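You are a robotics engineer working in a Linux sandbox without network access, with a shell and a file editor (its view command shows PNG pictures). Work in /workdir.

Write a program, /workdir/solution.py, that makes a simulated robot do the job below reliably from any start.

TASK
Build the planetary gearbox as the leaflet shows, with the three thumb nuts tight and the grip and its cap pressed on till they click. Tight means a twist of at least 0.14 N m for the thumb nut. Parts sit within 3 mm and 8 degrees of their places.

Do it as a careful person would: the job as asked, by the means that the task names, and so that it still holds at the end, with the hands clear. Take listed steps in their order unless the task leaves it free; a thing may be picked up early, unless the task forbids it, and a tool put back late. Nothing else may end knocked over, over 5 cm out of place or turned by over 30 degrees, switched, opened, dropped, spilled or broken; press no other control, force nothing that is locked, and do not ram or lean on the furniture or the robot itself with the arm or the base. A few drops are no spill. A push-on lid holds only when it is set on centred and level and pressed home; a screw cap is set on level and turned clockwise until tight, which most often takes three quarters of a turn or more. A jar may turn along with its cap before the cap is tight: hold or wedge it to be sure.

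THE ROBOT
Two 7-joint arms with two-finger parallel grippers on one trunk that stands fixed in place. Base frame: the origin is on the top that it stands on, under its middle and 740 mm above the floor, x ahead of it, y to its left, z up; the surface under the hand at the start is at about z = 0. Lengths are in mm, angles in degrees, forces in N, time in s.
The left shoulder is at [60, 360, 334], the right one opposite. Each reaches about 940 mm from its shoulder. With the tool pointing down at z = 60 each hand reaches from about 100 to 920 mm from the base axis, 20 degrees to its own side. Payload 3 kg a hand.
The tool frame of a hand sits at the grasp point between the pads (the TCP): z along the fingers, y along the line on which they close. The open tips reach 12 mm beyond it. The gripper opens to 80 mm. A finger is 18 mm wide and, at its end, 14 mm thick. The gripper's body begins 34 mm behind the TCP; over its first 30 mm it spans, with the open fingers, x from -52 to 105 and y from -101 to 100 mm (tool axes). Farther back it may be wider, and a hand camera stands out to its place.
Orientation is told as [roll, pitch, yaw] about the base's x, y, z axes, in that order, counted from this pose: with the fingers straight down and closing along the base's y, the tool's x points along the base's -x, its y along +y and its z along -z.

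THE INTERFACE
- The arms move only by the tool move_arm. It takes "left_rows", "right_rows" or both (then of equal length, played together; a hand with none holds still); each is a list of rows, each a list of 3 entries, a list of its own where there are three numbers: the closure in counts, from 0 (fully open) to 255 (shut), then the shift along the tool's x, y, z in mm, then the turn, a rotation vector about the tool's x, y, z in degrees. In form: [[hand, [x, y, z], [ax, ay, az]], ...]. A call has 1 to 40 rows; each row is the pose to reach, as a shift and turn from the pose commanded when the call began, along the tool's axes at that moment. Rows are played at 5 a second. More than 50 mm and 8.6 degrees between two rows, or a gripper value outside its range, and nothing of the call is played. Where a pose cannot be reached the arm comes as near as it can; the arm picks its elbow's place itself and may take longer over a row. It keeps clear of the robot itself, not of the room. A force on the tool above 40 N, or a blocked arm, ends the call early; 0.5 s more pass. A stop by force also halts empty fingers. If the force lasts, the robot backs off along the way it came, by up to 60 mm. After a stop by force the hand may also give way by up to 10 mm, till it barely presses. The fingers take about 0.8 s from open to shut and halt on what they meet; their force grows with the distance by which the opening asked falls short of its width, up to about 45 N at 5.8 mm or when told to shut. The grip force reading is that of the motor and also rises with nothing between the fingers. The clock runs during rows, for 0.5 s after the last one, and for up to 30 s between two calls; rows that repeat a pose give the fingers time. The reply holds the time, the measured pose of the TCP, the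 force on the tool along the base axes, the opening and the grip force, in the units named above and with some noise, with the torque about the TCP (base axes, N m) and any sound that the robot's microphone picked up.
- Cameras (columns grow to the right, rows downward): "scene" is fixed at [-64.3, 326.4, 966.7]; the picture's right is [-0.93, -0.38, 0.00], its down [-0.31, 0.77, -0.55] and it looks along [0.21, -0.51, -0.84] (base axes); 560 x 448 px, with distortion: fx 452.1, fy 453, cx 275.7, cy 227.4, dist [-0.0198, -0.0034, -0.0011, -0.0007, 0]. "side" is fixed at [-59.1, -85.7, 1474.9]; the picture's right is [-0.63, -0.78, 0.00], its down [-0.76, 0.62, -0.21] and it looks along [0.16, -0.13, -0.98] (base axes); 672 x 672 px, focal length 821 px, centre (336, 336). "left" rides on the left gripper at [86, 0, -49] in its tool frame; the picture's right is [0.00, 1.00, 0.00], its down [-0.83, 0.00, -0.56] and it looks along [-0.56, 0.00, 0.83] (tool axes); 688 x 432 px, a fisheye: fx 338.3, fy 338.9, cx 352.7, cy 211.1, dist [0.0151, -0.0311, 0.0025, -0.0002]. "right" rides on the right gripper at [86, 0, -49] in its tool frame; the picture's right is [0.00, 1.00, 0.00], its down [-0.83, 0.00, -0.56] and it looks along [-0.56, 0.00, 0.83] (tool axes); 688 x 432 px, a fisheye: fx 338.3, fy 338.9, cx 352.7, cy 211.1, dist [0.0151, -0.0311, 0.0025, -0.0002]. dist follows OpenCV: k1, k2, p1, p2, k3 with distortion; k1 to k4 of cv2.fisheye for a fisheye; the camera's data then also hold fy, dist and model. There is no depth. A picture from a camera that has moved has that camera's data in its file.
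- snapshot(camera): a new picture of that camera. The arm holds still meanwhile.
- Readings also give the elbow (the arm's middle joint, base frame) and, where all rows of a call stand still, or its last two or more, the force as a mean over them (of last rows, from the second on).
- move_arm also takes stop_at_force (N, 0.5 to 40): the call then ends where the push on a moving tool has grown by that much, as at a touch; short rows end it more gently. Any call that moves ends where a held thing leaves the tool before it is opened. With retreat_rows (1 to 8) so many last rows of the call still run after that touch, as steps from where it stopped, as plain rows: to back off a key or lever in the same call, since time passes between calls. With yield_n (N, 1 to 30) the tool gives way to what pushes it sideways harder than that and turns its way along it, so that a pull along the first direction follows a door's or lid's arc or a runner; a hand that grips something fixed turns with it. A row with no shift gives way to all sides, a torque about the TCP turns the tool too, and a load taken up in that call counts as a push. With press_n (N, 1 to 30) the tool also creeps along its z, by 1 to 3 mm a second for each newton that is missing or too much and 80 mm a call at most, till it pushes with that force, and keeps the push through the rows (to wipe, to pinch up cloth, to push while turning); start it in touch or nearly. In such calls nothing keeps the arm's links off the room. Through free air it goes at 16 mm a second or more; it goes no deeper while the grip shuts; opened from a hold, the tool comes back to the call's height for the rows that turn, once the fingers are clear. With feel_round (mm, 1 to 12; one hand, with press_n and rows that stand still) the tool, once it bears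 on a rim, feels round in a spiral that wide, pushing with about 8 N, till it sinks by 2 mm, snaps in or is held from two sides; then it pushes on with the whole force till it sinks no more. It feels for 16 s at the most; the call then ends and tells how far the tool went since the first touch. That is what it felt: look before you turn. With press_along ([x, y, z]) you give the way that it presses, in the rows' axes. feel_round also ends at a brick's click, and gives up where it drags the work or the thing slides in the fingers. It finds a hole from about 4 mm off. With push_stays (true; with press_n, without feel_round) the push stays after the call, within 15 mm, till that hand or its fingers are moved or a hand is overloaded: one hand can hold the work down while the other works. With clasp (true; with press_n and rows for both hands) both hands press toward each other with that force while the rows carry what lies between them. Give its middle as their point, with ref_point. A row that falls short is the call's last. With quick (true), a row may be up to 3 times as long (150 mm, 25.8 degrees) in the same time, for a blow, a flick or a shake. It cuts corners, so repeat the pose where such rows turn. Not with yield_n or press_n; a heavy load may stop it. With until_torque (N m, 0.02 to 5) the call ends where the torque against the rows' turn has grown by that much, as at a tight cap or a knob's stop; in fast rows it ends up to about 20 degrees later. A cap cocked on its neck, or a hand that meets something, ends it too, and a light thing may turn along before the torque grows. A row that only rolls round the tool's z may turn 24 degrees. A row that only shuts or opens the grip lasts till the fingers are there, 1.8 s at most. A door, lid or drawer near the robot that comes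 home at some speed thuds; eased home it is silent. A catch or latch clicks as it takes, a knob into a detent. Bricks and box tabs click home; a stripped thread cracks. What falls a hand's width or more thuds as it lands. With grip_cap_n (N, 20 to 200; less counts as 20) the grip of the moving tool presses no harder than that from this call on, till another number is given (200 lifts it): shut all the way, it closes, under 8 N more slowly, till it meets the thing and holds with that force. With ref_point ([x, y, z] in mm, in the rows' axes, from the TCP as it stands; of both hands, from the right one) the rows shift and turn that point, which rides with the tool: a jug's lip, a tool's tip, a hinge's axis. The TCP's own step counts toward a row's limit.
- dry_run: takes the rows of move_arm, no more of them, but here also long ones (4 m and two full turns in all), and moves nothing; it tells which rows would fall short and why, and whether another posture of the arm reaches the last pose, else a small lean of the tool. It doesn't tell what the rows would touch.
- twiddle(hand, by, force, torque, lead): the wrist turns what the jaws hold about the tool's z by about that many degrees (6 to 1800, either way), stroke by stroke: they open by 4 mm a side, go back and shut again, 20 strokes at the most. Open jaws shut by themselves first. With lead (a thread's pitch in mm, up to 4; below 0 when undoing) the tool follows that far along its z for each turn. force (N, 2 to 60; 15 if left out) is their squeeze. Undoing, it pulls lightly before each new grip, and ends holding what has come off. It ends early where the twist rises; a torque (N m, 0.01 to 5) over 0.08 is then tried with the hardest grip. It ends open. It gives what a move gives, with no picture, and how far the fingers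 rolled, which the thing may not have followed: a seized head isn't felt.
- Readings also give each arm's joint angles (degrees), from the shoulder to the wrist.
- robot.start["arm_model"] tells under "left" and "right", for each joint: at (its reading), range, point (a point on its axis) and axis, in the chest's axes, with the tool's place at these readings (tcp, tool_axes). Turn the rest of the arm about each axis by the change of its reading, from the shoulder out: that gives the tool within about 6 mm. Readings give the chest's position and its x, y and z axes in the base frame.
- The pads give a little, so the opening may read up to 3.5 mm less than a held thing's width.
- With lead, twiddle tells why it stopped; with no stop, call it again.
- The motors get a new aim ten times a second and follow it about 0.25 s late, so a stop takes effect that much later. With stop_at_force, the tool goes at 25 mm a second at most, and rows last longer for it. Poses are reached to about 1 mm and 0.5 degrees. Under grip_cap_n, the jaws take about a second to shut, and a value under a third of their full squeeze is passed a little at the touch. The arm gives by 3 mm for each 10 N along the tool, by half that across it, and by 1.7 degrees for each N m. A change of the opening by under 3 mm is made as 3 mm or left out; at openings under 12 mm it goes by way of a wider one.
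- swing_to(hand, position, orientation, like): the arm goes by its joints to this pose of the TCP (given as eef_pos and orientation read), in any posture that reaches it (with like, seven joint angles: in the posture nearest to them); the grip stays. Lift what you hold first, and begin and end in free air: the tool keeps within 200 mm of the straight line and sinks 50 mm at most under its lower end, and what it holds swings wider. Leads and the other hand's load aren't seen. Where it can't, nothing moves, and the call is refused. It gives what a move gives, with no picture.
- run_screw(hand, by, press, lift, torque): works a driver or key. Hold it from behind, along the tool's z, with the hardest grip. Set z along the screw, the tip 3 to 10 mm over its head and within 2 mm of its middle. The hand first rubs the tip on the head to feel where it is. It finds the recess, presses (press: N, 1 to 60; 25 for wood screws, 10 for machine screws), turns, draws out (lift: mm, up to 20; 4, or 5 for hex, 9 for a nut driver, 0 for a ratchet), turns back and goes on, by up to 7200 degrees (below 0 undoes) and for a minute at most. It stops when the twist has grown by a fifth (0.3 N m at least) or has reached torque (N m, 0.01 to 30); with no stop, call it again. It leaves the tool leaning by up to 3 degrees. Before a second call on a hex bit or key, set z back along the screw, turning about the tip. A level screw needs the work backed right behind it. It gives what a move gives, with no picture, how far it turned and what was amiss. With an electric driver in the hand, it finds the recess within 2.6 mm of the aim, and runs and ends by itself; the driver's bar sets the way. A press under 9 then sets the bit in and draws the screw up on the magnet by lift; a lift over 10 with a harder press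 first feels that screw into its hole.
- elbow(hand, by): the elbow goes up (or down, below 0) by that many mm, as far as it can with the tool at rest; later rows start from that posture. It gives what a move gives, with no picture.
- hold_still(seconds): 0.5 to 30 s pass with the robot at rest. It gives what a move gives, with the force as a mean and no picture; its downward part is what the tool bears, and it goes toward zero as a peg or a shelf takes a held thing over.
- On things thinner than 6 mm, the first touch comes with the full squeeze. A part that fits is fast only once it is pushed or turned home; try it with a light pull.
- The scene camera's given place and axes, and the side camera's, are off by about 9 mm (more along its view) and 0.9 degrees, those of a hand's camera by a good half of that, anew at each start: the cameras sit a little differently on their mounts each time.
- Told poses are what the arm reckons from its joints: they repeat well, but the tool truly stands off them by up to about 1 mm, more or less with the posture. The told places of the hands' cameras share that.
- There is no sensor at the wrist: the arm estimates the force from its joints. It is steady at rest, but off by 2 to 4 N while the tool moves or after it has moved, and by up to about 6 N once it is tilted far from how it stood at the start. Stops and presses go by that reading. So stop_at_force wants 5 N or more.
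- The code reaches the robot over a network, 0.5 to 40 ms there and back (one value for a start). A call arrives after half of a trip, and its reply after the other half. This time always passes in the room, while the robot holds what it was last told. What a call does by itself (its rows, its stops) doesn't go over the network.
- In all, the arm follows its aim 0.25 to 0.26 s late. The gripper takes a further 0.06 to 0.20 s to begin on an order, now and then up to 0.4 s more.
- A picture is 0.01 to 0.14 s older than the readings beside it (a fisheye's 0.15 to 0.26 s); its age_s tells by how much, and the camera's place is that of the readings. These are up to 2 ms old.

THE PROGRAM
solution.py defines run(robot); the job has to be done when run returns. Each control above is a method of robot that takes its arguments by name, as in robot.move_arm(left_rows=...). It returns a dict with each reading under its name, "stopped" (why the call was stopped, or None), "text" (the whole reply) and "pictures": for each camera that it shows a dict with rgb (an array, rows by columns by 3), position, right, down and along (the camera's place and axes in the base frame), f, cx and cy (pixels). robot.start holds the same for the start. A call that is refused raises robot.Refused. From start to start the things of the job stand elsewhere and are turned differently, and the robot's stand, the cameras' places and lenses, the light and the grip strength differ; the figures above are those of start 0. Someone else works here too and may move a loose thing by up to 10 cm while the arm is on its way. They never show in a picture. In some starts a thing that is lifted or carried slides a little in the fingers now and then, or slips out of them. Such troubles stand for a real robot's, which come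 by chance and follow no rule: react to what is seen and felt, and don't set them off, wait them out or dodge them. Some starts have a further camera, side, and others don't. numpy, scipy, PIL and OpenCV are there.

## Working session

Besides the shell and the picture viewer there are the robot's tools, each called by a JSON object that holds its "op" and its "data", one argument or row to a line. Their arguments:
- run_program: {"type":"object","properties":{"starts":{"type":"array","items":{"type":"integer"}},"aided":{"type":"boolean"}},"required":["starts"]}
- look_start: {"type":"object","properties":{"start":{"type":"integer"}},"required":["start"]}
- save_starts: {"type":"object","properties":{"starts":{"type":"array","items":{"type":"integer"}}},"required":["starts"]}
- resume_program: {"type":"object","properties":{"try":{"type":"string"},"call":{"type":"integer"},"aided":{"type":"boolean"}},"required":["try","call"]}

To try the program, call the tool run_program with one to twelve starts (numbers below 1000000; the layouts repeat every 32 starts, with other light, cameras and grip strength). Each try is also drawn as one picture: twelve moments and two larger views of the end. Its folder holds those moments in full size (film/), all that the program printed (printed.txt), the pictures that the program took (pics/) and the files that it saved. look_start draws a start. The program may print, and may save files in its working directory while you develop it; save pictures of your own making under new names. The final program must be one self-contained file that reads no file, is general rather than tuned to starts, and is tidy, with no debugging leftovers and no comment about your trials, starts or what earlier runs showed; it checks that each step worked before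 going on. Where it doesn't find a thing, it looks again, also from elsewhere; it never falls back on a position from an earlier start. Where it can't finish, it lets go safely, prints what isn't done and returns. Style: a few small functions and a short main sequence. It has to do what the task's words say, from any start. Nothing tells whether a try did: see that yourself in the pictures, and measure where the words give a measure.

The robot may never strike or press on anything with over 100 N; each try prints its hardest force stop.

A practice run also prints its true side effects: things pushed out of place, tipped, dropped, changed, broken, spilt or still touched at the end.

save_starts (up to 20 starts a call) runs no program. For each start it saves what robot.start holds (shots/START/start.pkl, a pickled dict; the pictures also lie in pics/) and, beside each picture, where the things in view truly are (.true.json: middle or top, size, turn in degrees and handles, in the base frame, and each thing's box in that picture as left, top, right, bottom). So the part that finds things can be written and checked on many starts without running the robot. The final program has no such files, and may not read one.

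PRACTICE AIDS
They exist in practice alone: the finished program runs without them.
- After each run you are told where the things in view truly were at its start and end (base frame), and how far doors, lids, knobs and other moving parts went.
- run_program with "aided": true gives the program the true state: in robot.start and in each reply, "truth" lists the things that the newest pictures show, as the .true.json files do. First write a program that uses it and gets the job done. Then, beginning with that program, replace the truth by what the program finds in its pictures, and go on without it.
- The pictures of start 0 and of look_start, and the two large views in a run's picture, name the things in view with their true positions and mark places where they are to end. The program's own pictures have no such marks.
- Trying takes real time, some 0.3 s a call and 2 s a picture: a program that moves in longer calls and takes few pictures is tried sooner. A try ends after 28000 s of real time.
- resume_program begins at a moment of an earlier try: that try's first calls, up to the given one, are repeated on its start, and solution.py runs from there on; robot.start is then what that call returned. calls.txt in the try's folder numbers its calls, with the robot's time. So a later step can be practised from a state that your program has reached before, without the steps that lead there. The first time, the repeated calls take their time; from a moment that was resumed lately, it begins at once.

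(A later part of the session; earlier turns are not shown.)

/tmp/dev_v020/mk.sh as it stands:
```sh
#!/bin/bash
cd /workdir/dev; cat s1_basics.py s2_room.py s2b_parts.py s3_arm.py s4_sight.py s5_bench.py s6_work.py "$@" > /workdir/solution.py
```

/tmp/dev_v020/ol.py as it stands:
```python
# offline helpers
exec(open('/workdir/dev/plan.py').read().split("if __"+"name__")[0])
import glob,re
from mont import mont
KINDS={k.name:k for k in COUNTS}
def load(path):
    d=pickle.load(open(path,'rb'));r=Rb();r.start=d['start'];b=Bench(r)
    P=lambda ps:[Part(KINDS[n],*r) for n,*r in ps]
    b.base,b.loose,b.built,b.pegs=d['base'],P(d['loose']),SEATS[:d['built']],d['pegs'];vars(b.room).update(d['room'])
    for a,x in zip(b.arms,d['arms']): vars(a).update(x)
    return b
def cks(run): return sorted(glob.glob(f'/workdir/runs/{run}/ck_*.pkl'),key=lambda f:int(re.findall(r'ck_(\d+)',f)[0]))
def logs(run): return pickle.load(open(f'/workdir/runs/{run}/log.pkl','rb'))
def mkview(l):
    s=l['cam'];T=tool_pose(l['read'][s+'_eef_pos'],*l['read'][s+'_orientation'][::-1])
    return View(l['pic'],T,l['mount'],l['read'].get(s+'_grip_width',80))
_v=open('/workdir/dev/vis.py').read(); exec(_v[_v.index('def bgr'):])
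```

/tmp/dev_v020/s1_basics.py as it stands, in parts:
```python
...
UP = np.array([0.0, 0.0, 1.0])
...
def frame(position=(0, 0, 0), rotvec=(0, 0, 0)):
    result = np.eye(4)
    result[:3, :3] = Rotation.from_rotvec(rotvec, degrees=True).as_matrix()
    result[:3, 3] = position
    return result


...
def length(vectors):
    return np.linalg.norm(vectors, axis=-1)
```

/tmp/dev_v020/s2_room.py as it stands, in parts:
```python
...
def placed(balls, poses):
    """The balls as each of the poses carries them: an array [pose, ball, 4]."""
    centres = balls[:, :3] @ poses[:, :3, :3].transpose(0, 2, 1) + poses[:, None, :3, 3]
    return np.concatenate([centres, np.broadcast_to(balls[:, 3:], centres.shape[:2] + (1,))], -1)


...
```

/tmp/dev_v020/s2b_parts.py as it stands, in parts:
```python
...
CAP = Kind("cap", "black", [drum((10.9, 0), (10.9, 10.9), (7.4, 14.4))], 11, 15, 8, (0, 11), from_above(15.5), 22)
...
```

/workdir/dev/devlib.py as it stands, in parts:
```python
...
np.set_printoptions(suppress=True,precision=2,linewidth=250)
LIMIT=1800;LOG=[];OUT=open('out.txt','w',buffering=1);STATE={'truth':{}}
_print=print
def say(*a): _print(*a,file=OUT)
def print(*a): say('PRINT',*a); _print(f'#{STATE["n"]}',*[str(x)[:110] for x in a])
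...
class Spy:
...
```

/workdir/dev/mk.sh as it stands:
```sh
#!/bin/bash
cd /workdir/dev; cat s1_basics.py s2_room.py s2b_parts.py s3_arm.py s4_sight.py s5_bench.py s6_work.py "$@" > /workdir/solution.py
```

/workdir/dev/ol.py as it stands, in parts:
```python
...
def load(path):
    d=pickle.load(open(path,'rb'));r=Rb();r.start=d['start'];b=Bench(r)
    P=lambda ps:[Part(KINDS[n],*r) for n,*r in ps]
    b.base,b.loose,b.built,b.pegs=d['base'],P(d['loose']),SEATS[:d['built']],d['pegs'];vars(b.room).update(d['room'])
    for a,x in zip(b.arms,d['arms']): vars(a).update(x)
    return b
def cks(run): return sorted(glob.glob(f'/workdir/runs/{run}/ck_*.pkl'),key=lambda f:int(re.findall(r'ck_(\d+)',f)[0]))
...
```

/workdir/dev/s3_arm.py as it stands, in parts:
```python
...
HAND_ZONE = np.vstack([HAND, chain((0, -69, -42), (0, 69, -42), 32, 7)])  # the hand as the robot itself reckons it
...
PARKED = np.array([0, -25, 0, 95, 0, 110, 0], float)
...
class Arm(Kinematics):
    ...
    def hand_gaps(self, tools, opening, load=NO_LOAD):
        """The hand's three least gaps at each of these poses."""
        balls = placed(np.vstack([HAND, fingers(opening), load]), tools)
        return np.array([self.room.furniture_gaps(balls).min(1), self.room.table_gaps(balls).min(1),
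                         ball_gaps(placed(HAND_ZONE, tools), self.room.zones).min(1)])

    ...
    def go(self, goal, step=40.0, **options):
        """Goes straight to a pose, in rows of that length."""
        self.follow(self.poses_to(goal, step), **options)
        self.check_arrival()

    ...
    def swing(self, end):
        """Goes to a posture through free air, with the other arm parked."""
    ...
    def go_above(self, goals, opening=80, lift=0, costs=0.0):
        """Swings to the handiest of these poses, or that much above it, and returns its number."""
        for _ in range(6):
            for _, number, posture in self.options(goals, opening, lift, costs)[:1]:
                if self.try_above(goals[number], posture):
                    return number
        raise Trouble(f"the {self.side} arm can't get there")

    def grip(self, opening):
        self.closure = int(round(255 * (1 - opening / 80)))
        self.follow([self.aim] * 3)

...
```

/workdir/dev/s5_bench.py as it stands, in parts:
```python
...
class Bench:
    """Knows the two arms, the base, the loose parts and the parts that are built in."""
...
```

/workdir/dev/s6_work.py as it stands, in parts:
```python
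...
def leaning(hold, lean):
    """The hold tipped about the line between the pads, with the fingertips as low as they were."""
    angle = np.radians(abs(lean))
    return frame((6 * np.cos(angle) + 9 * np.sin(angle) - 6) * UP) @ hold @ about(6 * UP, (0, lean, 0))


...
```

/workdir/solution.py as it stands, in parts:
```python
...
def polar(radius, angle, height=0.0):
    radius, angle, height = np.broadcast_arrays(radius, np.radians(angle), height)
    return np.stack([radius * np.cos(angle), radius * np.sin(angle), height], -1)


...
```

```bash
cd /workdir/dev; cat > t32.py <<'E'
import pickle,re,collections
R=pickle.load(open('/workdir/runs/023_start159/probe.pkl','rb'))
print(collections.Counter((r['c'],r['side'],re.sub(r'[\d.]+','#',r['txt'])[:230]) for r in R).most_common(20))
for r in R:
    if r['c'][0]<50 and 'another' in r['txt']: print(r['side'],r['lean'],r['y'],r['dyaw'],r['gaps'].round(1),r['txt'][30:200])
E
python3 t32.py
```

```text
[(((172, -368), 'right', "right hand would fall short: row # (row #: the arm would meet the robot's body; short by # mm and # degrees; no clear posture reaches the last pose from here; it does with the tool turned by [-#, #, #] degrees about the base axes)"), 143), (((17.5, -256), 'left', "left hand would fall short: row # (row #: the arm would meet the robot's body; short by # mm and # degrees; no clear posture reaches the last pose from here; it does with the tool turned by [-#, -#, #] degrees about the base axes)"), 38), (((172, -368), 'right', "right hand would fall short: row # (row #: the arm would meet the robot's body; short by # mm and # degrees; no clear posture reaches the last pose from here; it does with the tool turned by [#, #, #] degrees about the base axes)"), 35), (((17.5, -256), 'left', "left hand would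 fall short: row # (row #: the arm would meet the robot's body; short by # mm and # degrees; no clear posture reaches the last pose from here; it does with the tool turned by [-#, #, #] degrees about the base axes)"), 26), (((17.5, -256), 'right', "right hand would fall short: row # (row #: the arm would meet the robot's body; short by # mm and # degrees; no clear posture reaches the last pose from here; it does with the tool turned by [-#, #, #] degrees about the base axes)"), 24), (((172, -368), 'right', 'every row is in reach'), 22), (((17.5, -256), 'right', 'right hand would fall short: row # (row #: joint #, # at its end (# is at the shoulder); short by # mm and # degrees; no clear posture reaches the last pose from here; it does with the tool turned by [-#, -#, #] degrees about the '), 19), (((17.5, -256), 'left', "left hand would fall short: row # (row #: the arm would meet the robot's body; short by # mm and # degrees; no clear posture reaches the last pose from here; it does with the tool turned by [-#, #, -#] degrees about the base axes)"), 19), (((17.5, -256), 'right', "right hand would fall short: row # (row #: the arm would meet the robot's body; short by # mm and # degrees; no clear posture reaches the last pose from here; it does with the tool turned by [-#, -#, #] degrees about the base axes"), 17), (((17.5, -256), 'right', "right hand would fall short: row # (row #: the arm would meet the robot's body; short by # mm and # degrees; no clear posture reaches the last pose from here; it does with the tool turned by [-#, #, -#] degrees about the base axes"), 15), (((172, -368), 'right', 'right hand would fall short: row # (row #: joint #, # at its end (# is at the shoulder); short by # mm and # degrees; no clear posture reaches the last pose from here; it does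 with the tool turned by [-#, #, #] degrees about the b'), 14), (((172, -368), 'right', 'right hand would fall short: row # (row #: joint # at its end (# is at the shoulder); short by # mm and # degrees; no clear posture reaches the last pose from here; it does with the tool turned by [-#, #, #] degrees about the base'), 12), (((17.5, -256), 'right', "right hand would fall short: row # (row #: the arm would meet the robot's body; short by # mm and # degrees; another posture of the arm reaches the last pose)"), 8), (((17.5, -256), 'left', "left hand would fall short: row # (row #: the arm would meet the robot's body; short by # mm and # degrees; no clear posture reaches the last pose from here)"), 8), (((17.5, -256), 'right', "right hand would fall short: row # (row #: the arm would meet the robot's body; short by # mm and # degrees; no clear posture reaches the last pose from here)"), 7), (((17.5, -256), 'right', 'right hand would fall short: row # (row #: joint #, # at its end (# is at the shoulder); short by # mm and # degrees; no clear posture reaches the last pose from here; it does with the tool turned by [-#, #, #] degrees about the b'), 7), (((17.5, -256), 'left', "left hand would fall short: row # (row #: the arm would meet the robot's body; short by # mm and # degrees; another posture of the arm reaches the last pose)"), 7), (((172, -368), 'right', 'right hand would fall short: row # (row #: joint #, # at its end (# is at the shoulder); short by # mm and # degrees; no clear posture reaches the last pose from here; it does with the tool turned by [#, #, #] degrees about the ba'), 6), (((172, -368), 'right', 'right hand would fall short: row # (row #: joint # at its end (# is at the shoulder); short by # mm and # degrees; no clear posture reaches the last pose from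 here; it does with the tool turned by [#, #, #] degrees about the base '), 5), (((172, -368), 'right', "right hand would fall short: row # (row #: the arm would meet the robot's body; short by # mm and # degrees; another posture of the arm reaches the last pose)"), 5)]
right 48 28 -39 [361.5   4.4  -2.8] ow 1 (row 1: the arm would meet the robot's body; short by 60.0 mm and 9.0 degrees; another posture of the arm reaches the last pose)
right 54 28 -39 [358.1   4.8   0.9] ow 1 (row 1: the arm would meet the robot's body; short by 60.0 mm and 10.0 degrees; another posture of the arm reaches the last pose)
right 48 28 -32 [365.4   6.7   2.3] ow 1 (row 1: the arm would meet the robot's body; short by 64.0 mm and 10.0 degrees; another posture of the arm reaches the last pose)
right 54 14 -32 [350.1   7.4   3.7] ow 1 (row 1: the arm would meet the robot's body; short by 50.0 mm and 9.0 degrees; another posture of the arm reaches the last pose)
right 54 28 -32 [362.5   6.2  -7.1] ow 1 (row 1: the arm would meet the robot's body; short by 53.0 mm and 9.0 degrees; another posture of the arm reaches the last pose)
right 48 28 -25 [370.1   9.   -2. ] ow 1 (row 1: the arm would meet the robot's body; short by 65.0 mm and 11.0 degrees; another posture of the arm reaches the last pose)
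right 54 28 -11 [379.9  -3.1  -2.9] ow 1 (row 1: the arm would meet the robot's body; short by 58.0 mm and 11.0 degrees; another posture of the arm reaches the last pose)
right 54 -28 3 [348.5  -7.2  -7.2] ow 1 (row 1: the arm would meet the robot's body; short by 47.0 mm and 11.0 degrees; another posture of the arm reaches the last pose)
left 48 28 -39 [361.5   4.4  -2.8] w 1 (row 1: the arm would meet the robot's body; short by 79.0 mm and 20.0 degrees; another posture of the arm reaches the last pose)
left 54 28 -39 [358.1   4.8   0.9] w 1 (row 1: the arm would meet the robot's body; short by 79.0 mm and 20.0 degrees; another posture of the arm reaches the last pose)
left 54 14 -32 [350.1   7.4   3.7] w 1 (row 1: the arm would meet the robot's body; short by 67.0 mm and 19.0 degrees; another posture of the arm reaches the last pose)
left 48 28 -25 [370.1   9.   -2. ] w 1 (row 1: the arm would meet the robot's body; short by 96.0 mm and 27.0 degrees; another posture of the arm reaches the last pose)
left 48 28 -18 [375.4   5.3  -0.8] w 1 (row 1: the arm would meet the robot's body; short by 108.0 mm and 31.0 degrees; another posture of the arm reaches the last pose)
left 54 28 -11 [379.9  -3.1  -2.9] w 1 (row 1: the arm would meet the robot's body; short by 86.0 mm and 27.0 degrees; another posture of the arm reaches the last pose)
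left 54 -28 3 [348.5  -7.2  -7.2] w 1 (row 1: the arm would meet the robot's body; short by 96.0 mm and 36.0 degrees; another posture of the arm reaches the last pose)
```

```bash
cd /workdir/dev; cat > t32.py <<'E'
exec(open('/workdir/dev/ol.py').read())
b=load(cks('021_start159')[-1]);a=b.arms[0]
R=pickle.load(open('/workdir/runs/023_start159/probe.pkl','rb'))
def worst(g):
    B=placed(HAND_ZONE,g[None])[0];Z=b.room.zones
    D=length(B[:,None,:3]-Z[:,:3])-B[:,None,3]-Z[:,3]
    m=D[:,:36].min();f=D[:,36:].min();i,j=np.unravel_index(D[:,36:].argmin(),D[:,36:].shape)
    return '%5.1f %5.1f'%(m,f),HAND_ZONE[i],Z[36+j]
for c in (172,17.5):
  rows=[r for r in R if r['c'][0]==c and r['side']=='right']
  rows.sort(key=lambda r:-r['gaps'][2])
  for r in rows[:45 if c>100 else 25]:
    k='REACH' if 'in reach' in r['txt'] else 'other' if 'another' in r['txt'] else 'no'
    print(c,k.ljust(6),r['lean'],r['y'],r['dyaw'],*worst(r['g']),re.findall(r'short by ([\d.]+)',r['txt']),re.findall(r'turned by (\[.*?\])',r['txt']))
E
python3 t32.py
```

```text
172 REACH  54 28 -25 336.9  14.6 [ 94.   0. -60.  17.] [  67.8 -354.1   80.    95. ] [] []
172 REACH  54 -28 17 320.1  14.3 [ 94.   0. -60.  17.] [  67.8 -354.1   80.    95. ] [] []
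172 REACH  54 28 -18 324.2  11.9 [ 94.   0. -60.  17.] [  67.8 -354.1   80.    95. ] [] []
172 REACH  54 -28 10 326.4  11.5 [ 94.   0. -60.  17.] [  67.8 -354.1   80.    95. ] [] []
172 REACH  54 -28 24 314.2  10.4 [  0.  69. -42.  32.] [  67.8 -354.1   80.    95. ] [] []
172 REACH  54 28 -32 349.6   9.8 [  0. -69. -42.  32.] [  67.8 -354.1   80.    95. ] [] []
172 other  54 14 -32 353.3   9.3 [ 94.   0. -60.  17.] [  67.8 -354.1   80.    95. ] ['42.0'] []
172 REACH  54 -14 24 300.6   9.2 [ 94.   0. -60.  17.] [  67.8 -354.1   80.    95. ] [] []
172 REACH  54 28 -11 311.7   8.9 [ 94.   0. -60.  17.] [  67.8 -354.1   80.    95. ] [] []
172 REACH  54 -28 3 333.0   8.6 [ 94.   0. -60.  17.] [  67.8 -354.1   80.    95. ] [] []
172 REACH  54 14 -25 342.1   7.9 [ 94.   0. -60.  17.] [  67.8 -354.1   80.    95. ] [] []
172 REACH  54 -14 17 306.9   7.7 [ 94.   0. -60.  17.] [  67.8 -354.1   80.    95. ] [] []
172 REACH  54 14 -18 331.0   6.4 [ 94.   0. -60.  17.] [  67.8 -354.1   80.    95. ] [] []
172 REACH  48 -28 24 313.3   6.4 [  0.  69. -42.  32.] [  67.8 -354.1   80.    95. ] [] []
172 REACH  54 -14 10 314.0   6.2 [ 94.   0. -60.  17.] [  67.8 -354.1   80.    95. ] [] []
172 REACH  54 28 -4 299.5   5.9 [ 94.   0. -60.  17.] [  67.8 -354.1   80.    95. ] [] []
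172 REACH  48 28 -32 341.5   5.8 [  0. -69. -42.  32.] [  67.8 -354.1   80.    95. ] [] []
172 other  54 -28 -4 339.8   5.6 [ 94.   0. -60.  17.] [  67.8 -354.1   80.    95. ] ['27.0'] []
172 no     48 28 -25 333.7   5.4 [ 94.   0. -60.  17.] [  67.8 -354.1   80.    95. ] ['9.0'] ['[-9.0, 5.0, 11.0]']
172 REACH  54 -28 31 308.5   5.2 [  0.  69. -42.  32.] [  67.8 -354.1   80.    95. ] [] []
172 no     48 -28 17 318.8   5.0 [ 94.   0. -60.  17.] [  67.8 -354.1   80.    95. ] ['55.0'] ['[-9.0, 9.0, 8.0]']
172 no     54 14 -11 319.9   4.9 [ 94.   0. -60.  17.] [  67.8 -354.1   80.    95. ] ['5.0'] ['[-9.0, 2.0, 12.0]']
172 no     54 -14 3 321.5   4.7 [ 94.   0. -60.  17.] [  67.8 -354.1   80.    95. ] ['14.0'] ['[-6.0, 11.0, 9.0]']
172 REACH  54 28 -39 355.5   4.6 [  0. -69. -42.  32.] [  67.8 -354.1   80.    95. ] [] []
172 REACH  54 -14 31 294.6   3.9 [  0.  69. -42.  32.] [  67.8 -354.1   80.    95. ] [] []
172 no     54 14 -4 309.2   3.3 [ 94.   0. -60.  17.] [  67.8 -354.1   80.    95. ] ['7.0'] ['[-9.0, 1.0, 12.0]']
172 other  54 14 -39 360.0   3.2 [  0. -69. -42.  32.] [  67.8 -354.1   80.    95. ] ['52.0'] []
172 no     54 -14 -4 329.4   3.1 [ 94.   0. -60.  17.] [  67.8 -354.1   80.    95. ] ['19.0'] ['[-5.0, 11.0, 9.0]']
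172 no     54 28 3 288.0   2.8 [ 94.   0. -60.  17.] [  67.8 -354.1   80.    95. ] ['9.0'] ['[-9.0, 0.0, 12.0]']
172 no     54 0 -39 364.9   2.7 [ 94.   0. -60.  17.] [  67.8 -354.1   80.    95. ] ['68.0'] ['[-6.0, 6.0, 12.0]']
172 no     54 0 31 280.7   2.7 [ 94.   0. -60.  17.] [  67.8 -354.1   80.    95. ] ['33.0'] ['[-10.0, 7.0, 9.0]']
172 no     54 0 -32 357.3   2.6 [ 94.   0. -60.  17.] [  67.8 -354.1   80.    95. ] ['57.0'] ['[-7.0, 5.0, 12.0]']
172 no     54 0 24 286.9   2.6 [ 94.   0. -60.  17.] [  67.8 -354.1   80.    95. ] ['30.0'] ['[-9.0, 8.0, 9.0]']
172 no     54 -28 -11 346.7   2.5 [ 94.   0. -60.  17.] [  67.8 -354.1   80.    95. ] ['55.0'] ['[-3.0, 12.0, 9.0]']
172 no     54 0 -25 347.8   2.5 [ 94.   0. -60.  17.] [  67.8 -354.1   80.    95. ] ['42.0'] ['[-8.0, 4.0, 12.0]']
172 no     54 0 17 293.8   2.5 [ 94.   0. -60.  17.] [  67.8 -354.1   80.    95. ] ['26.0'] ['[-8.0, 9.0, 9.0]']
172 no     54 0 -18 338.1   2.4 [ 94.   0. -60.  17.] [  67.8 -354.1   80.    95. ] ['38.0'] ['[-8.0, 3.0, 12.0]']
172 no     54 0 10 301.6   2.4 [ 94.   0. -60.  17.] [  67.8 -354.1   80.    95. ] ['20.0'] ['[-7.0, 10.0, 9.0]']
172 no     54 0 -11 328.6   2.4 [ 94.   0. -60.  17.] [  67.8 -354.1   80.    95. ] ['28.0'] ['[-9.0, 2.0, 12.0]']
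172 no     54 0 3 310.1   2.4 [ 94.   0. -60.  17.] [  67.8 -354.1   80.    95. ] ['13.0'] ['[-6.0, 11.0, 9.0]']
172 no     54 0 -4 319.2   2.4 [ 94.   0. -60.  17.] [  67.8 -354.1   80.    95. ] ['15.0'] ['[-5.0, 11.0, 9.0]']
172 no     48 28 -18 321.2   2.0 [ 94.   0. -60.  17.] [  67.8 -354.1   80.    95. ] ['22.0'] ['[-9.0, 4.0, 11.0]']
172 no     54 14 3 299.0   1.8 [ 94.   0. -60.  17.] [  67.8 -354.1   80.    95. ] ['13.0'] ['[-6.0, 11.0, 9.0]']
172 no     48 -28 10 324.7   1.6 [ 94.   0. -60.  17.] [  67.8 -354.1   80.    95. ] ['59.0'] ['[-8.0, 10.0, 8.0]']
172 no     54 -14 -11 337.5   1.6 [ 94.   0. -60.  17.] [  67.8 -354.1   80.    95. ] ['50.0'] ['[-3.0, 12.0, 9.0]']
17.5 no     54 0 -32  15.4   5.2 [  0. -69. -42.  32.] [  67.8 -354.1   80.    95. ] ['55.0'] ['[-9.0, 8.0, -9.0]']
17.5 other  54 14 -32   3.7   5.6 [  0. -69. -42.  32.] [  67.8 -354.1   80.    95. ] ['50.0'] []
17.5 other  48 28 -32   6.5   2.3 [  0. -69. -42.  32.] [  43.1 -354.1   66.    95. ] ['64.0'] []
17.5 no     48 14 -32  16.4   1.6 [  0. -69. -42.  32.] [  67.8 -354.1   80.    95. ] ['64.0'] ['[-9.0, 9.0, -8.0]']
17.5 no     54 -14 -25   6.2   1.4 [ 94.   0. -60.  17.] [  67.8 -354.1   80.    95. ] ['55.0'] ['[-10.0, 7.0, -9.0]']
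17.5 other  54 28 -39  11.9   0.9 [  0. -69. -42.  32.] [  43.1 -354.1   66.    95. ] ['60.0'] []
17.5 no     48 14 -25   3.6   0.8 [ 94.   0. -60.  17.] [  43.1 -354.1   66.    95. ] ['65.0'] ['[-10.0, 8.0, -8.0]']
17.5 no     48 28 -11   9.7   0.6 [ 94.   0. -60.  17.] [  43.1 -354.1   66.    95. ] ['69.0'] ['[-9.0, -9.0, 8.0]']
17.5 no     54 -14 -32  27.7   0.2 [ 94.   0. -60.  17.] [  67.8 -354.1   80.    95. ] ['55.0'] ['[-15.0, 3.0, 0.0]']
17.5 no     48 28 -18  -0.8   3.6 [ 94.   0. -60.  17.] [  18.5 -354.1   52.    95. ] ['66.0'] ['[-10.0, -8.0, 8.0]']
17.5 no     48 14 -18  -1.2  -1.1 [ 94.   0. -60.  17.] [  43.1 -354.1   66.    95. ] ['66.0'] ['[-10.0, -8.0, 8.0]']
17.5 no     54 14 -39  24.8  -1.3 [  0. -69. -42.  32.] [  67.8 -354.1   80.    95. ] ['60.0'] ['[-14.0, 4.0, 0.0]']
17.5 no     42 28 -32  23.1  -1.6 [  0. -69. -42.  32.] [  43.1 -354.1   66.    95. ] ['74.0'] ['[-9.0, 10.0, -7.0]']
17.5 other  48 28 -25  -2.0   6.5 [ 94.   0. -60.  17.] [  18.5 -354.1   52.    95. ] ['65.0'] []
17.5 other  48 28 -39  22.1  -2.8 [  0. -69. -42.  32.] [  43.1 -354.1   66.    95. ] ['60.0'] []
17.5 no     48 14 -11   3.8  -2.8 [ 94.   0. -60.  17.] [  43.1 -354.1   66.    95. ] ['67.0'] ['[-9.0, -9.0, 8.0]']
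17.5 no     54 -28 -25  17.2  -2.9 [ 94.   0. -60.  17.] [  67.8 -354.1   80.    95. ] ['54.0'] ['[-10.0, 7.0, -9.0]']
17.5 other  54 28 -11  -2.9   4.0 [  0.  23. -42.  32.] [  -6.2 -354.1   38.    95. ] ['58.0'] []
17.5 no     54 0 -39  38.0  -3.0 [  0. -69. -42.  32.] [  67.8 -354.1   80.    95. ] ['56.0'] []
17.5 no     54 -28 -18  -3.0   0.0 [ 94.   0. -60.  17.] [  67.8 -354.1   80.    95. ] ['51.0'] ['[-11.0, 5.0, -9.0]']
17.5 no     54 -14 -39  51.4  -3.1 [  0. -69. -42.  32.] [  67.8 -354.1   80.    95. ] ['57.0'] ['[-29.0, 9.0, 0.0]']
17.5 no     42 28 -25  16.7  -3.2 [ 94.   0. -60.  17.] [  18.5 -354.1   52.    95. ] ['74.0'] ['[-10.0, 8.0, -7.0]']
17.5 no     48 0 -32  27.3  -3.4 [ 94.   0. -60.  17.] [  43.1 -354.1   66.    95. ] ['63.0'] ['[-15.0, 3.0, 0.0]']
17.5 no     54 0 -25  -3.7   6.0 [ 94.   0. -60.  17.] [  43.1 -354.1   66.    95. ] ['55.0'] ['[-10.0, 7.0, -9.0]']
17.5 no     48 0 -25  11.1  -4.0 [ 94.   0. -60.  17.] [  43.1 -354.1   66.    95. ] ['64.0'] ['[-20.0, 15.0, -16.0]']
```

```bash
cd /workdir/dev; cat > e17.py <<'E'
def rel(a,g):
    c=np.linalg.inv(a.aim)@g;return [a.closure,c[:3,3].tolist(),Rotation.from_matrix(c[:3,:3]).as_rotvec(degrees=True).tolist()]
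def run(robot):
    b=Bench(Spy(robot));b.room.wall=650;b.room.leaflet=frame((480,-6,0));b.room.leaflet_reach=600
    b.room.drums=np.array([[0,0,2000,70.]])
    for a in b.arms: a.go(frame((-30,0,70))@a.aim);a.swing(PARKED);a.grip(80)
    a=b.arms[0];res=[];t0=time.time()
    rng=np.random.default_rng(int(abs(robot.start['left_eef_pos'][0]*10+robot.start['right_eef_pos'][1]*10)))
    a.go_above([frame((200,-190,110),y*UP)@leaning(CAP.holds[0],50) for y in (50,40,30,60)])
    b.room.drums=np.array([[0,0,1,1.]])
    while len(res)<330:
        lean,y,dyaw=rng.uniform(42,57),rng.uniform(0,28),rng.uniform(-60,-5)
        d=np.array([rng.uniform(-15,45),rng.uniform(-8,35),rng.uniform(0,90)*(rng.random()<0.85)])
        g=frame(d+(17.5,-256,0),(112+dyaw)*UP)@leaning(CAP.holds[0],lean)@frame((0,y,0))
        gaps=a.hand_gaps(g[None],80)[:,0]
        if gaps[2]<-12 or gaps[2]>24 or gaps[1]<-4: continue
        txt=robot.dry_run(**{a.side+'_rows':[rel(a,g)]})['text']
        res.append(dict(d=d,dyaw=dyaw,lean=lean,y=y,g=g,gaps=gaps,txt=txt))
        if len(res)%30==0: say(len(res),time.time()-t0);pickle.dump(res,open('probe.pkl','wb'))
E
./mk.sh devlib.py e17.py
```

```text
(no output)
```

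{"op": "run_program", "data": {
  "starts": [159,127]
}}

```text
start 159: the program ran to its end; ended at 12 s after 338 calls; force stops 0; side effects: none; picture: runs/025_start159/film.png
truly, at the start (base frame, mm): skate bearing middle [219.0, -217.0, 19.0], turned -92.0 degrees; skate bearing middle [218.0, -253.0, 19.0], turned -92.0 degrees; skate bearing middle [217.0, -289.0, 19.0], turned -92.0 degrees; skate bearing middle [215.0, -325.0, 19.0], turned -92.0 degrees; sun gear middle [314.0, -159.0, 23.0], turned -161.0 degrees; planet gear middle [117.0, -107.0, 12.0], turned -107.0 degrees; planet gear middle [300.0, -254.0, 12.0], turned 117.0 degrees; planet gear middle [275.0, -436.0, 12.0], turned -38.0 degrees; ring gear middle [252.0, 179.0, 8.0], turned 71.0 degrees; three-armed bridge middle [311.0, 439.0, 13.0], turned -7.0 degrees; thumb nut middle [276.0, 313.0, 7.0], turned 51.0 degrees; thumb nut middle [119.0, 239.0, 7.0], turned 123.0 degrees; thumb nut middle [453.0, 235.0, 7.0], turned -100.0 degrees; hand grip middle [433.0, -39.0, 18.0], turned 89.0 degrees; centre cap middle [18.0, -256.0, 8.0], turned 120.0 degrees; printed pot middle [610.0, -470.0, 35.0], turned -90.0 degrees
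truly, at the end (base frame, mm): skate bearing middle [219.0, -217.0, 19.0], turned -92.0 degrees; skate bearing middle [218.0, -253.0, 19.0], turned -92.0 degrees; skate bearing middle [217.0, -289.0, 19.0], turned -92.0 degrees; skate bearing middle [215.0, -325.0, 19.0], turned -92.0 degrees; sun gear middle [314.0, -159.0, 23.0], turned -161.0 degrees; planet gear middle [117.0, -107.0, 12.0], turned -107.0 degrees; planet gear middle [300.0, -254.0, 12.0], turned 117.0 degrees; planet gear middle [275.0, -436.0, 12.0], turned -38.0 degrees; ring gear middle [252.0, 179.0, 8.0], turned 71.0 degrees; three-armed bridge middle [311.0, 439.0, 13.0], turned -7.0 degrees; thumb nut middle [276.0, 313.0, 7.0], turned 51.0 degrees; thumb nut middle [119.0, 239.0, 7.0], turned 123.0 degrees; thumb nut middle [453.0, 235.0, 7.0], turned -100.0 degrees; hand grip middle [433.0, -39.0, 18.0], turned 89.0 degrees; centre cap middle [18.0, -256.0, 8.0], turned 120.0 degrees; bearing holder middle [217.0, -271.0, 10.0], turned -92.0 degrees

start 127: the program ran to its end; ended at 19 s after 338 calls; force stops 0; side effects: none; picture: runs/025_start127/film.png
truly, at the start (base frame, mm): skate bearing middle [219.0, -217.0, 19.0], turned -92.0 degrees; skate bearing middle [218.0, -253.0, 19.0], turned -92.0 degrees; skate bearing middle [216.0, -289.0, 19.0], turned -92.0 degrees; skate bearing middle [215.0, -325.0, 19.0], turned -92.0 degrees; sun gear middle [314.0, -159.0, 23.0], turned -161.0 degrees; planet gear middle [117.0, -108.0, 12.0], turned -107.0 degrees; planet gear middle [299.0, -254.0, 12.0], turned 117.0 degrees; planet gear middle [275.0, -437.0, 12.0], turned -38.0 degrees; ring gear middle [252.0, 179.0, 8.0], turned 71.0 degrees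; three-armed bridge middle [311.0, 439.0, 13.0], turned -7.0 degrees; thumb nut middle [277.0, 313.0, 7.0], turned 51.0 degrees; thumb nut middle [119.0, 239.0, 7.0], turned 123.0 degrees; thumb nut middle [453.0, 235.0, 7.0], turned -100.0 degrees; hand grip middle [433.0, -39.0, 18.0], turned 89.0 degrees; gearbox leaflet middle [582.0, 6.0, 133.0], turned -91.0 degrees; printed pot middle [610.0, -470.0, 35.0], turned -90.0 degrees
truly, at the end (base frame, mm): skate bearing middle [219.0, -217.0, 19.0], turned -92.0 degrees; skate bearing middle [218.0, -253.0, 19.0], turned -92.0 degrees; skate bearing middle [216.0, -289.0, 19.0], turned -92.0 degrees; skate bearing middle [215.0, -325.0, 19.0], turned -92.0 degrees; sun gear middle [314.0, -159.0, 23.0], turned -161.0 degrees; planet gear middle [117.0, -108.0, 12.0], turned -107.0 degrees; planet gear middle [299.0, -254.0, 12.0], turned 117.0 degrees; planet gear middle [275.0, -437.0, 12.0], turned -38.0 degrees; ring gear middle [252.0, 179.0, 8.0], turned 71.0 degrees; three-armed bridge middle [311.0, 439.0, 13.0], turned -7.0 degrees; thumb nut middle [119.0, 239.0, 7.0], turned 123.0 degrees; thumb nut middle [453.0, 235.0, 7.0], turned -100.0 degrees; hand grip middle [433.0, -39.0, 18.0], turned 89.0 degrees; centre cap middle [18.0, -256.0, 8.0], turned 120.0 degrees; bearing holder middle [217.0, -271.0, 10.0], turned -92.0 degrees; gearbox leaflet middle [582.0, 6.0, 133.0], turned -91.0 degrees
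```

```bash
cd /workdir/dev; cat > t33.py <<'E'
exec(open('/workdir/dev/ol.py').read())
b=load(cks('021_start159')[-1]);a=b.arms[0]
R=sum([pickle.load(open(f'/workdir/runs/025_start{s}/probe.pkl','rb')) for s in (159,127)],[])
import collections
for r in R:
    r['k']='REACH' if 'in reach' in r['txt'] else 'other' if 'another' in r['txt'] else 'no'
    B=placed(HAND_ZONE,r['g'][None])[0];Z=b.room.zones
    D=length(B[:,None,:3]-Z[:,:3])-B[:,None,3]-Z[:,3]
    r['mast']=D[:,:36].min();r['foot']=D[:,36:40].min();r['col']=D[:,40:45].min();r['who']=D[:,36:40].min(1).argmin()
print(collections.Counter(r['k'] for r in R))
for name in('mast','foot','col'):
  print(name)
  for lo in range(-12,40,3):
    S=[r for r in R if lo<=r[name]<lo+3 and all(r[o]>14 for o in('mast','foot','col') if o!=name)]
    print(lo,dict(collections.Counter(r['k'] for r in S)))
for r in sorted(R,key=lambda r:-min(r['foot'],r['mast']+8)):
    if r['k']=='no' and r['foot']>6 and r['mast']>0: print(r['k'],r['d'],'%.0f %.0f %.0f | mast %.1f foot %.1f col %.1f'%(r['lean'],r['y'],r['dyaw'],r['mast'],r['foot'],r['col']),HAND_ZONE[r['who']],re.findall(r'row 1: (.*?);',r['txt']))
E
python3 t33.py | head -120
```

```text
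Counter({'no': 397, 'REACH': 226, 'other': 37})
mast
-12 {'no': 5, 'REACH': 10, 'other': 1}
-9 {'REACH': 10, 'other': 3, 'no': 7}
-6 {'REACH': 13, 'no': 1}
-3 {'no': 4, 'REACH': 9, 'other': 1}
0 {'REACH': 17, 'no': 2}
3 {'REACH': 16, 'no': 4}
6 {'no': 4, 'REACH': 4, 'other': 1}
9 {'REACH': 11, 'no': 4}
12 {'REACH': 9}
15 {'no': 2, 'REACH': 3}
18 {'REACH': 12, 'no': 1}
21 {'REACH': 7, 'no': 1}
24 {'no': 3, 'REACH': 1}
27 {'no': 2, 'REACH': 2}
30 {'REACH': 4}
33 {'no': 1, 'REACH': 3}
36 {'REACH': 4}
39 {'REACH': 1}
foot
-12 {'no': 20}
-9 {'no': 18}
-6 {'no': 25, 'other': 1}
-3 {'no': 35, 'other': 2, 'REACH': 3}
0 {'no': 30, 'other': 7}
3 {'no': 30, 'REACH': 7, 'other': 5}
6 {'no': 25, 'REACH': 6, 'other': 5}
9 {'REACH': 10, 'no': 17, 'other': 2}
12 {'REACH': 15, 'no': 14, 'other': 2}
15 {'REACH': 28, 'no': 7}
18 {'REACH': 19, 'no': 3}
21 {'REACH': 15, 'no': 2}
24 {'REACH': 4}
27 {'REACH': 3}
30 {'REACH': 3}
33 {'REACH': 1}
36 {'REACH': 3}
39 {}
col
-12 {}
-9 {}
-6 {'no': 1}
-3 {'no': 1}
0 {}
3 {'no': 1}
6 {'REACH': 2, 'no': 2}
9 {'no': 2, 'REACH': 1}
12 {}
15 {'no': 2}
18 {'REACH': 5}
21 {'REACH': 1, 'no': 1}
24 {'no': 1, 'REACH': 1}
27 {'no': 3, 'REACH': 4}
30 {'REACH': 6, 'no': 3}
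33 {'REACH': 11, 'no': 2}
36 {'REACH': 13, 'no': 1}
39 {'REACH': 6, 'no': 3}
no [16.3 13.5 88.3] 54 21 -35 | mast 25.5 foot 22.4 col 39.7 [  0. -69. -42.  32.] ["the arm would meet the robot's body"]
no [36.2  8.9 83.2] 48 18 -28 | mast 34.5 foot 22.2 col 15.4 [  0. -46. -42.  32.] ["the arm would meet the robot's body"]
no [39.9 15.4 68.1] 52 23 -39 | mast 58.9 foot 19.5 col 34.9 [  0. -69. -42.  32.] ["the arm would meet the robot's body"]
no [31.3  7.8 72.5] 53 23 -29 | mast 19.7 foot 18.9 col 28.1 [  0. -46. -42.  32.] ["the arm would meet the robot's body"]
no [-12.2  -6.2  76.3] 47 8 -6 | mast 17.2 foot 18.7 col 11.3 [  0.   0. -42.  32.] ["the arm would meet the robot's body"]
no [ 5.7  9.4 71.1] 46 3 -24 | mast 16.9 foot 18.7 col 16.1 [  0. -46. -42.  32.] ["the arm would meet the robot's body"]
no [28.2  9.2 63.7] 53 26 -29 | mast 11.3 foot 18.2 col 32.9 [  0. -69. -42.  32.] ["the arm would meet the robot's body"]
no [37.2  8.8 73. ] 55 25 -26 | mast 10.0 foot 22.2 col 29.9 [  0. -46. -42.  32.] ["the arm would meet the robot's body"]
no [25.8 12.6 87.4] 56 20 -41 | mast 56.9 foot 17.8 col 40.4 [  0. -69. -42.  32.] ["the arm would meet the robot's body"]
no [ 5.9 18.8 22.9] 44 7 -26 | mast 9.6 foot 17.7 col 23.6 [ 94.   0. -60.  17.] ["the arm would meet the robot's body"]
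no [27.6 11.5 50.2] 54 16 -31 | mast 22.4 foot 17.4 col 31.1 [  0. -46. -42.  32.] ["the arm would meet the robot's body"]
no [36.   2.3 83. ] 55 18 -29 | mast 29.4 foot 17.4 col 22.8 [  0. -46. -42.  32.] ["the arm would meet the robot's body"]
no [12.9  9.4 78.2] 45 4 -29 | mast 35.3 foot 17.2 col 11.9 [  0. -46. -42.  32.] ['joint 4 at its end (1 is at the shoulder)']
no [ 8.4 12.2 63.7] 53 14 -30 | mast 9.1 foot 17.2 col 36.9 [  0. -69. -42.  32.] ["the arm would meet the robot's body"]
no [44.2 -0.1 84.2] 51 1 -17 | mast 26.7 foot 17.0 col 7.3 [  0.   0. -42.  32.] ["the arm would meet the robot's body"]
no [12.  19.3 76.2] 47 11 -39 | mast 47.2 foot 16.8 col 32.5 [  0. -69. -42.  32.] ["the arm would meet the robot's body"]
no [31.7 17.9 82. ] 52 12 -46 | mast 83.4 foot 16.5 col 34.7 [  0. -69. -42.  32.] ["the arm would meet the robot's body"]
no [37.   6.2 56.1] 53 20 -22 | mast 8.4 foot 17.0 col 20.3 [  0. -23. -42.  32.] ["the arm would meet the robot's body"]
no [15.8 14.3 15.9] 48 12 -30 | mast 16.1 foot 16.3 col 25.2 [ 94.   0. -60.  17.] ["the arm would meet the robot's body"]
no [-3.  13.3 79.5] 48 16 -30 | mast 7.4 foot 19.9 col 34.8 [  0. -69. -42.  32.] ["the arm would meet the robot's body"]
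no [40.6  6.9 65.1] 43 11 -15 | mast 28.5 foot 15.3 col -1.5 [  0.   0. -42.  32.] ["the arm would meet the robot's body"]
no [41.5 -1.4 85.8] 46 16 -14 | mast 24.0 foot 15.3 col -4.6 [  0.   0. -42.  32.] ["the arm would meet the robot's body"]
no [16.4 10.6 67.6] 52 13 -32 | mast 25.4 foot 15.2 col 30.3 [  0. -69. -42.  32.] ["the arm would meet the robot's body"]
no [ 7.1 -0.5 90. ] 42 19 -23 | mast 26.3 foot 15.2 col 7.3 [  0. -69. -42.  32.] ['joint 4 at its end (1 is at the shoulder)']
no [23.   8.9 12.3] 56 27 -33 | mast 9.0 foot 14.8 col 39.5 [  0. -69. -42.  32.] ["the arm would meet the robot's body"]
no [14.7 17.6 33.8] 43 22 -7 | mast 6.7 foot 15.1 col 13.5 [  0.  46. -42.  32.] ["the arm would meet the robot's body"]
no [31.8  7.1 75. ] 55 14 -37 | mast 52.0 foot 14.7 col 29.2 [  0. -69. -42.  32.] ["the arm would meet the robot's body"]
no [21.9  9.6 47.5] 55 17 -28 | mast 6.6 foot 17.2 col 33.0 [  0. -46. -42.  32.] ["the arm would meet the robot's body"]
no [36.9 14.  83.9] 57 7 -49 | mast 92.1 foot 14.6 col 36.1 [  0. -69. -42.  32.] ["the arm would meet the robot's body"]
no [38.6  5.2 63.5] 45 26 -18 | mast 19.9 foot 14.4 col 3.8 [  0. -23. -42.  32.] ["the arm would meet the robot's body"]
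no [20.6 24.1 73.9] 55 1 -48 | mast 83.4 foot 14.3 col 42.2 [  0. -69. -42.  32.] ["the arm would meet the robot's body"]
no [-7.8 14.2 78.2] 44 11 -34 | mast 26.2 foot 14.2 col 29.9 [  0. -69. -42.  32.] ["the arm would meet the robot's body"]
no [17.8 16.  39.3] 54 16 -37 | mast 29.5 foot 14.1 col 39.9 [  0. -69. -42.  32.] ["the arm would meet the robot's body"]
no [33.2  6.4 22.7] 54 16 -30 | mast 21.3 foot 13.9 col 27.1 [  0. -46. -42.  32.] ["the arm would meet the robot's body"]
no [-11.4  21.6  60.5] 55 1 -38 | mast 22.9 foot 13.9 col 45.0 [  0. -69. -42.  32.] ["the arm would meet the robot's body"]
no [ 5.   5.7 40.3] 44 7 -14 | mast 8.3 foot 13.9 col 7.8 [  0.  23. -42.  32.] ['joint 4 at its end (1 is at the shoulder)']
no [ 5.2 -0.  87.5] 45 14 -25 | mast 24.1 foot 13.7 col 11.0 [  0. -69. -42.  32.] ['joint 4 at its end (1 is at the shoulder)']
no [33.8  9.4 45.1] 51 18 -33 | mast 35.1 foot 13.5 col 23.7 [  0. -46. -42.  32.] ["the arm would meet the robot's body"]
no [39.  21.5 73.1] 46 5 -51 | mast 93.0 foot 13.4 col 26.2 [  0. -69. -42.  32.] ["the arm would meet the robot's body"]
no [-0.6 16.  53.3] 48 8 -32 | mast 18.2 foot 13.4 col 31.0 [  0. -69. -42.  32.] ["the arm would meet the robot's body"]
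no [43.1  3.7 60.2] 50 15 -24 | mast 30.0 foot 13.4 col 10.9 [  0. -23. -42.  32.] ["the arm would meet the robot's body"]
no [27.5 -2.2 79.6] 47 20 -19 | mast 17.4 foot 13.3 col 3.8 [  0. -46. -42.  32.] ['joint 4 at its end (1 is at the shoulder)']
no [20.5 16.3 12.3] 56 12 -42 | mast 47.0 foot 13.0 col 42.0 [  0. -69. -42.  32.] ["the arm would meet the robot's body"]
no [41.4  4.8 32.1] 51 4 -24 | mast 29.2 foot 13.0 col 13.4 [  0. -23. -42.  32.] ["the arm would meet the robot's body"]
no [25.1 27.  37.6] 51 2 -47 | mast 80.1 foot 12.9 col 37.2 [  0. -69. -42.  32.] ["the arm would meet the robot's body"]
no [23.8  9.7 74.5] 43 5 -34 | mast 59.1 foot 12.9 col 8.7 [  0. -46. -42.  32.] ['joint 4 at its end (1 is at the shoulder)']
no [30.7 12.5 65.1] 45 26 -13 | mast 4.7 foot 22.9 col 11.6 [  0.   0. -42.  32.] ["the arm would meet the robot's body"]
no [29.7 31.4 75.3] 43 3 -55 | mast 84.0 foot 12.7 col 32.2 [  0. -69. -42.  32.] ["the arm would meet the robot's body"]
no [-7.3 -3.4 76.3] 55 20 -6 | mast 4.3 foot 21.2 col 29.0 [  0.   0. -42.  32.] ["the arm would meet the robot's body"]
no [42.9 19.4 14.5] 42 26 -40 | mast 58.3 foot 12.2 col 22.9 [ 94.   0. -60.  17.] ["the arm would meet the robot's body"]
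no [13.5 -4.9 72.4] 47 13 -8 | mast 13.1 foot 12.2 col 1.5 [  0.   0. -42.  32.] ['joint 4 at its end (1 is at the shoulder)']
no [44.3 -6.5 88.8] 49 23 -20 | mast 27.9 foot 12.1 col -1.5 [  0. -23. -42.  32.] ["the arm would meet the robot's body"]
no [43.5 17.5 27.6] 49 14 -47 | mast 86.1 foot 11.9 col 30.7 [  0. -69. -42.  32.] ["the arm would meet the robot's body"]
no [30.7 -0.2 80.9] 57 7 -19 | mast 3.9 foot 17.9 col 19.6 [  0. -23. -42.  32.] ["the arm would meet the robot's body"]
no [40.  19.1 34.6] 53 25 -50 | mast 78.1 foot 11.9 col 45.6 [  0. -69. -42.  32.] ["the arm would meet the robot's body"]
no [ 8.2 23.1 18.8] 51 12 -43 | mast 41.6 foot 11.8 col 44.5 [  0. -69. -42.  32.] ["the arm would meet the robot's body"]
no [30.6  8.2 62.2] 52 22 -23 | mast 3.7 foot 19.1 col 25.3 [  0. -46. -42.  32.] ["the arm would meet the robot's body"]
no [ 9.8  8.7 43.4] 44 4 -25 | mast 22.0 foot 11.7 col 9.9 [  0. -46. -42.  32.] ['joint 4 at its end (1 is at the shoulder)']
no [0.4 5.2 4.6] 53 0 -29 | mast 5.1 foot 11.7 col 25.4 [ 94.   0. -60.  17.] ["the arm would meet the robot's body"]
no [-8.5 -3.3 70.9] 46 25 -19 | mast 7.3 foot 11.4 col 23.4 [  0. -69. -42.  32.] ["the arm would meet the robot's body"]
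no [-11.   14.7  21.4] 42 10 -13 | mast 3.3 foot 14.5 col 22.3 [ 94.   0. -60.  17.] ["the arm would meet the robot's body"]
no [ 5.2 14.8 87.5] 44 12 -42 | mast 57.6 foot 11.2 col 28.2 [  0. -69. -42.  32.] ["the arm would meet the robot's body"]Exception ignored on flushing sys.stdout:
BrokenPipeError: [Errno 32] Broken pipe
```

```bash
cd /workdir/dev; cat > e18.py <<'E'
def rel(a,g):
    c=np.linalg.inv(a.aim)@g;return [a.closure,c[:3,3].tolist(),Rotation.from_matrix(c[:3,:3]).as_rotvec(degrees=True).tolist()]
def run(robot):
    b=Bench(Spy(robot));b.room.wall=650;b.room.leaflet=frame((480,-6,0));b.room.leaflet_reach=600
    b.room.drums=np.array([[0,0,2000,70.]])
    for a in b.arms: a.go(frame((-30,0,70))@a.aim);a.swing(PARKED);a.grip(80)
    res=[];t0=time.time()
    rng=np.random.default_rng(int(abs(robot.start['left_eef_pos'][0]*10+robot.start['right_eef_pos'][1]*10)))
    for a in b.arms:
      for foot in b.arms:
        for phi in (np.array([-100,-50,0,50,100]) if foot is a else np.array([50,100])*(1 if foot.side=='right' else -1)):
            c=np.r_[foot.shoulder[:2],0]
            b.room.drums=np.array([[0,0,2000,50.]])
            try: a.go_above([frame(c+polar(r,phi,110),(phi+y)*UP)@leaning(CAP.holds[0],50) for y in (0,20,-20,40,-40) for r in (230,260)])
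            except Trouble: say('skip',a.side,foot.side,phi);continue
            b.room.drums=np.array([[0,0,1,1.]])
            for k in range(110):
                lean,dyaw,p,z=rng.uniform(20,60),rng.uniform(-50,50),phi+rng.uniform(-25,25),rng.uniform(0,110)*(rng.random()<0.8)
                G=[frame(c+polar(r,p,z),(p+dyaw)*UP)@leaning(CAP.holds[0],lean) for r in np.r_[215,np.linspace(195,100,39)]]
                txt=robot.dry_run(**{a.side+'_rows':[rel(a,g) for g in G]})['text']
                res.append(dict(side=a.side,foot=foot.side,phi=p,z=z,dyaw=dyaw,lean=lean,G=np.array(G,np.float32),txt=txt,q=a.posture))
            say(a.side,foot.side,phi,len(res),time.time()-t0);pickle.dump(res,open('probe.pkl','wb'))
E
./mk.sh devlib.py e18.py; sed -i 's/^LIMIT=1800/LIMIT=9000/' ../solution.py
```

```text
(no output)
```

{"op": "run_program", "data": {
  "starts": [159]
}}

```text
start 159: the program ran to its end; ended at 93 s after 1158 calls; force stops 0; side effects: none; picture: runs/026_start159/film.png
truly, at the start (base frame, mm): skate bearing middle [219.0, -217.0, 19.0], turned -92.0 degrees; skate bearing middle [218.0, -253.0, 19.0], turned -92.0 degrees; skate bearing middle [217.0, -289.0, 19.0], turned -92.0 degrees; skate bearing middle [215.0, -325.0, 19.0], turned -92.0 degrees; sun gear middle [314.0, -159.0, 23.0], turned -161.0 degrees; planet gear middle [117.0, -107.0, 12.0], turned -107.0 degrees; planet gear middle [300.0, -254.0, 12.0], turned 117.0 degrees; planet gear middle [275.0, -436.0, 12.0], turned -38.0 degrees; ring gear middle [252.0, 179.0, 8.0], turned 71.0 degrees; three-armed bridge middle [311.0, 439.0, 13.0], turned -7.0 degrees; thumb nut middle [276.0, 313.0, 7.0], turned 51.0 degrees; thumb nut middle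 [119.0, 239.0, 7.0], turned 123.0 degrees; thumb nut middle [453.0, 235.0, 7.0], turned -100.0 degrees; hand grip middle [433.0, -39.0, 18.0], turned 89.0 degrees; centre cap middle [18.0, -256.0, 8.0], turned 120.0 degrees; printed pot middle [610.0, -470.0, 35.0], turned -90.0 degrees
truly, at the end (base frame, mm): skate bearing middle [219.0, -217.0, 19.0], turned -92.0 degrees; skate bearing middle [218.0, -253.0, 19.0], turned -92.0 degrees; skate bearing middle [217.0, -289.0, 19.0], turned -92.0 degrees; skate bearing middle [215.0, -325.0, 19.0], turned -92.0 degrees; sun gear middle [314.0, -159.0, 23.0], turned -161.0 degrees; planet gear middle [117.0, -107.0, 12.0], turned -107.0 degrees; planet gear middle [300.0, -254.0, 12.0], turned 117.0 degrees; planet gear middle [275.0, -436.0, 12.0], turned -38.0 degrees; ring gear middle [252.0, 179.0, 8.0], turned 71.0 degrees; three-armed bridge middle [311.0, 439.0, 13.0], turned -7.0 degrees; thumb nut middle [276.0, 313.0, 7.0], turned 51.0 degrees; thumb nut middle [119.0, 239.0, 7.0], turned 123.0 degrees; thumb nut middle [453.0, 235.0, 7.0], turned -100.0 degrees; hand grip middle [433.0, -39.0, 18.0], turned 89.0 degrees; centre cap middle [18.0, -256.0, 8.0], turned 120.0 degrees; notebook middle [570.0, 430.0, 7.0], turned -12.0 degrees
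```

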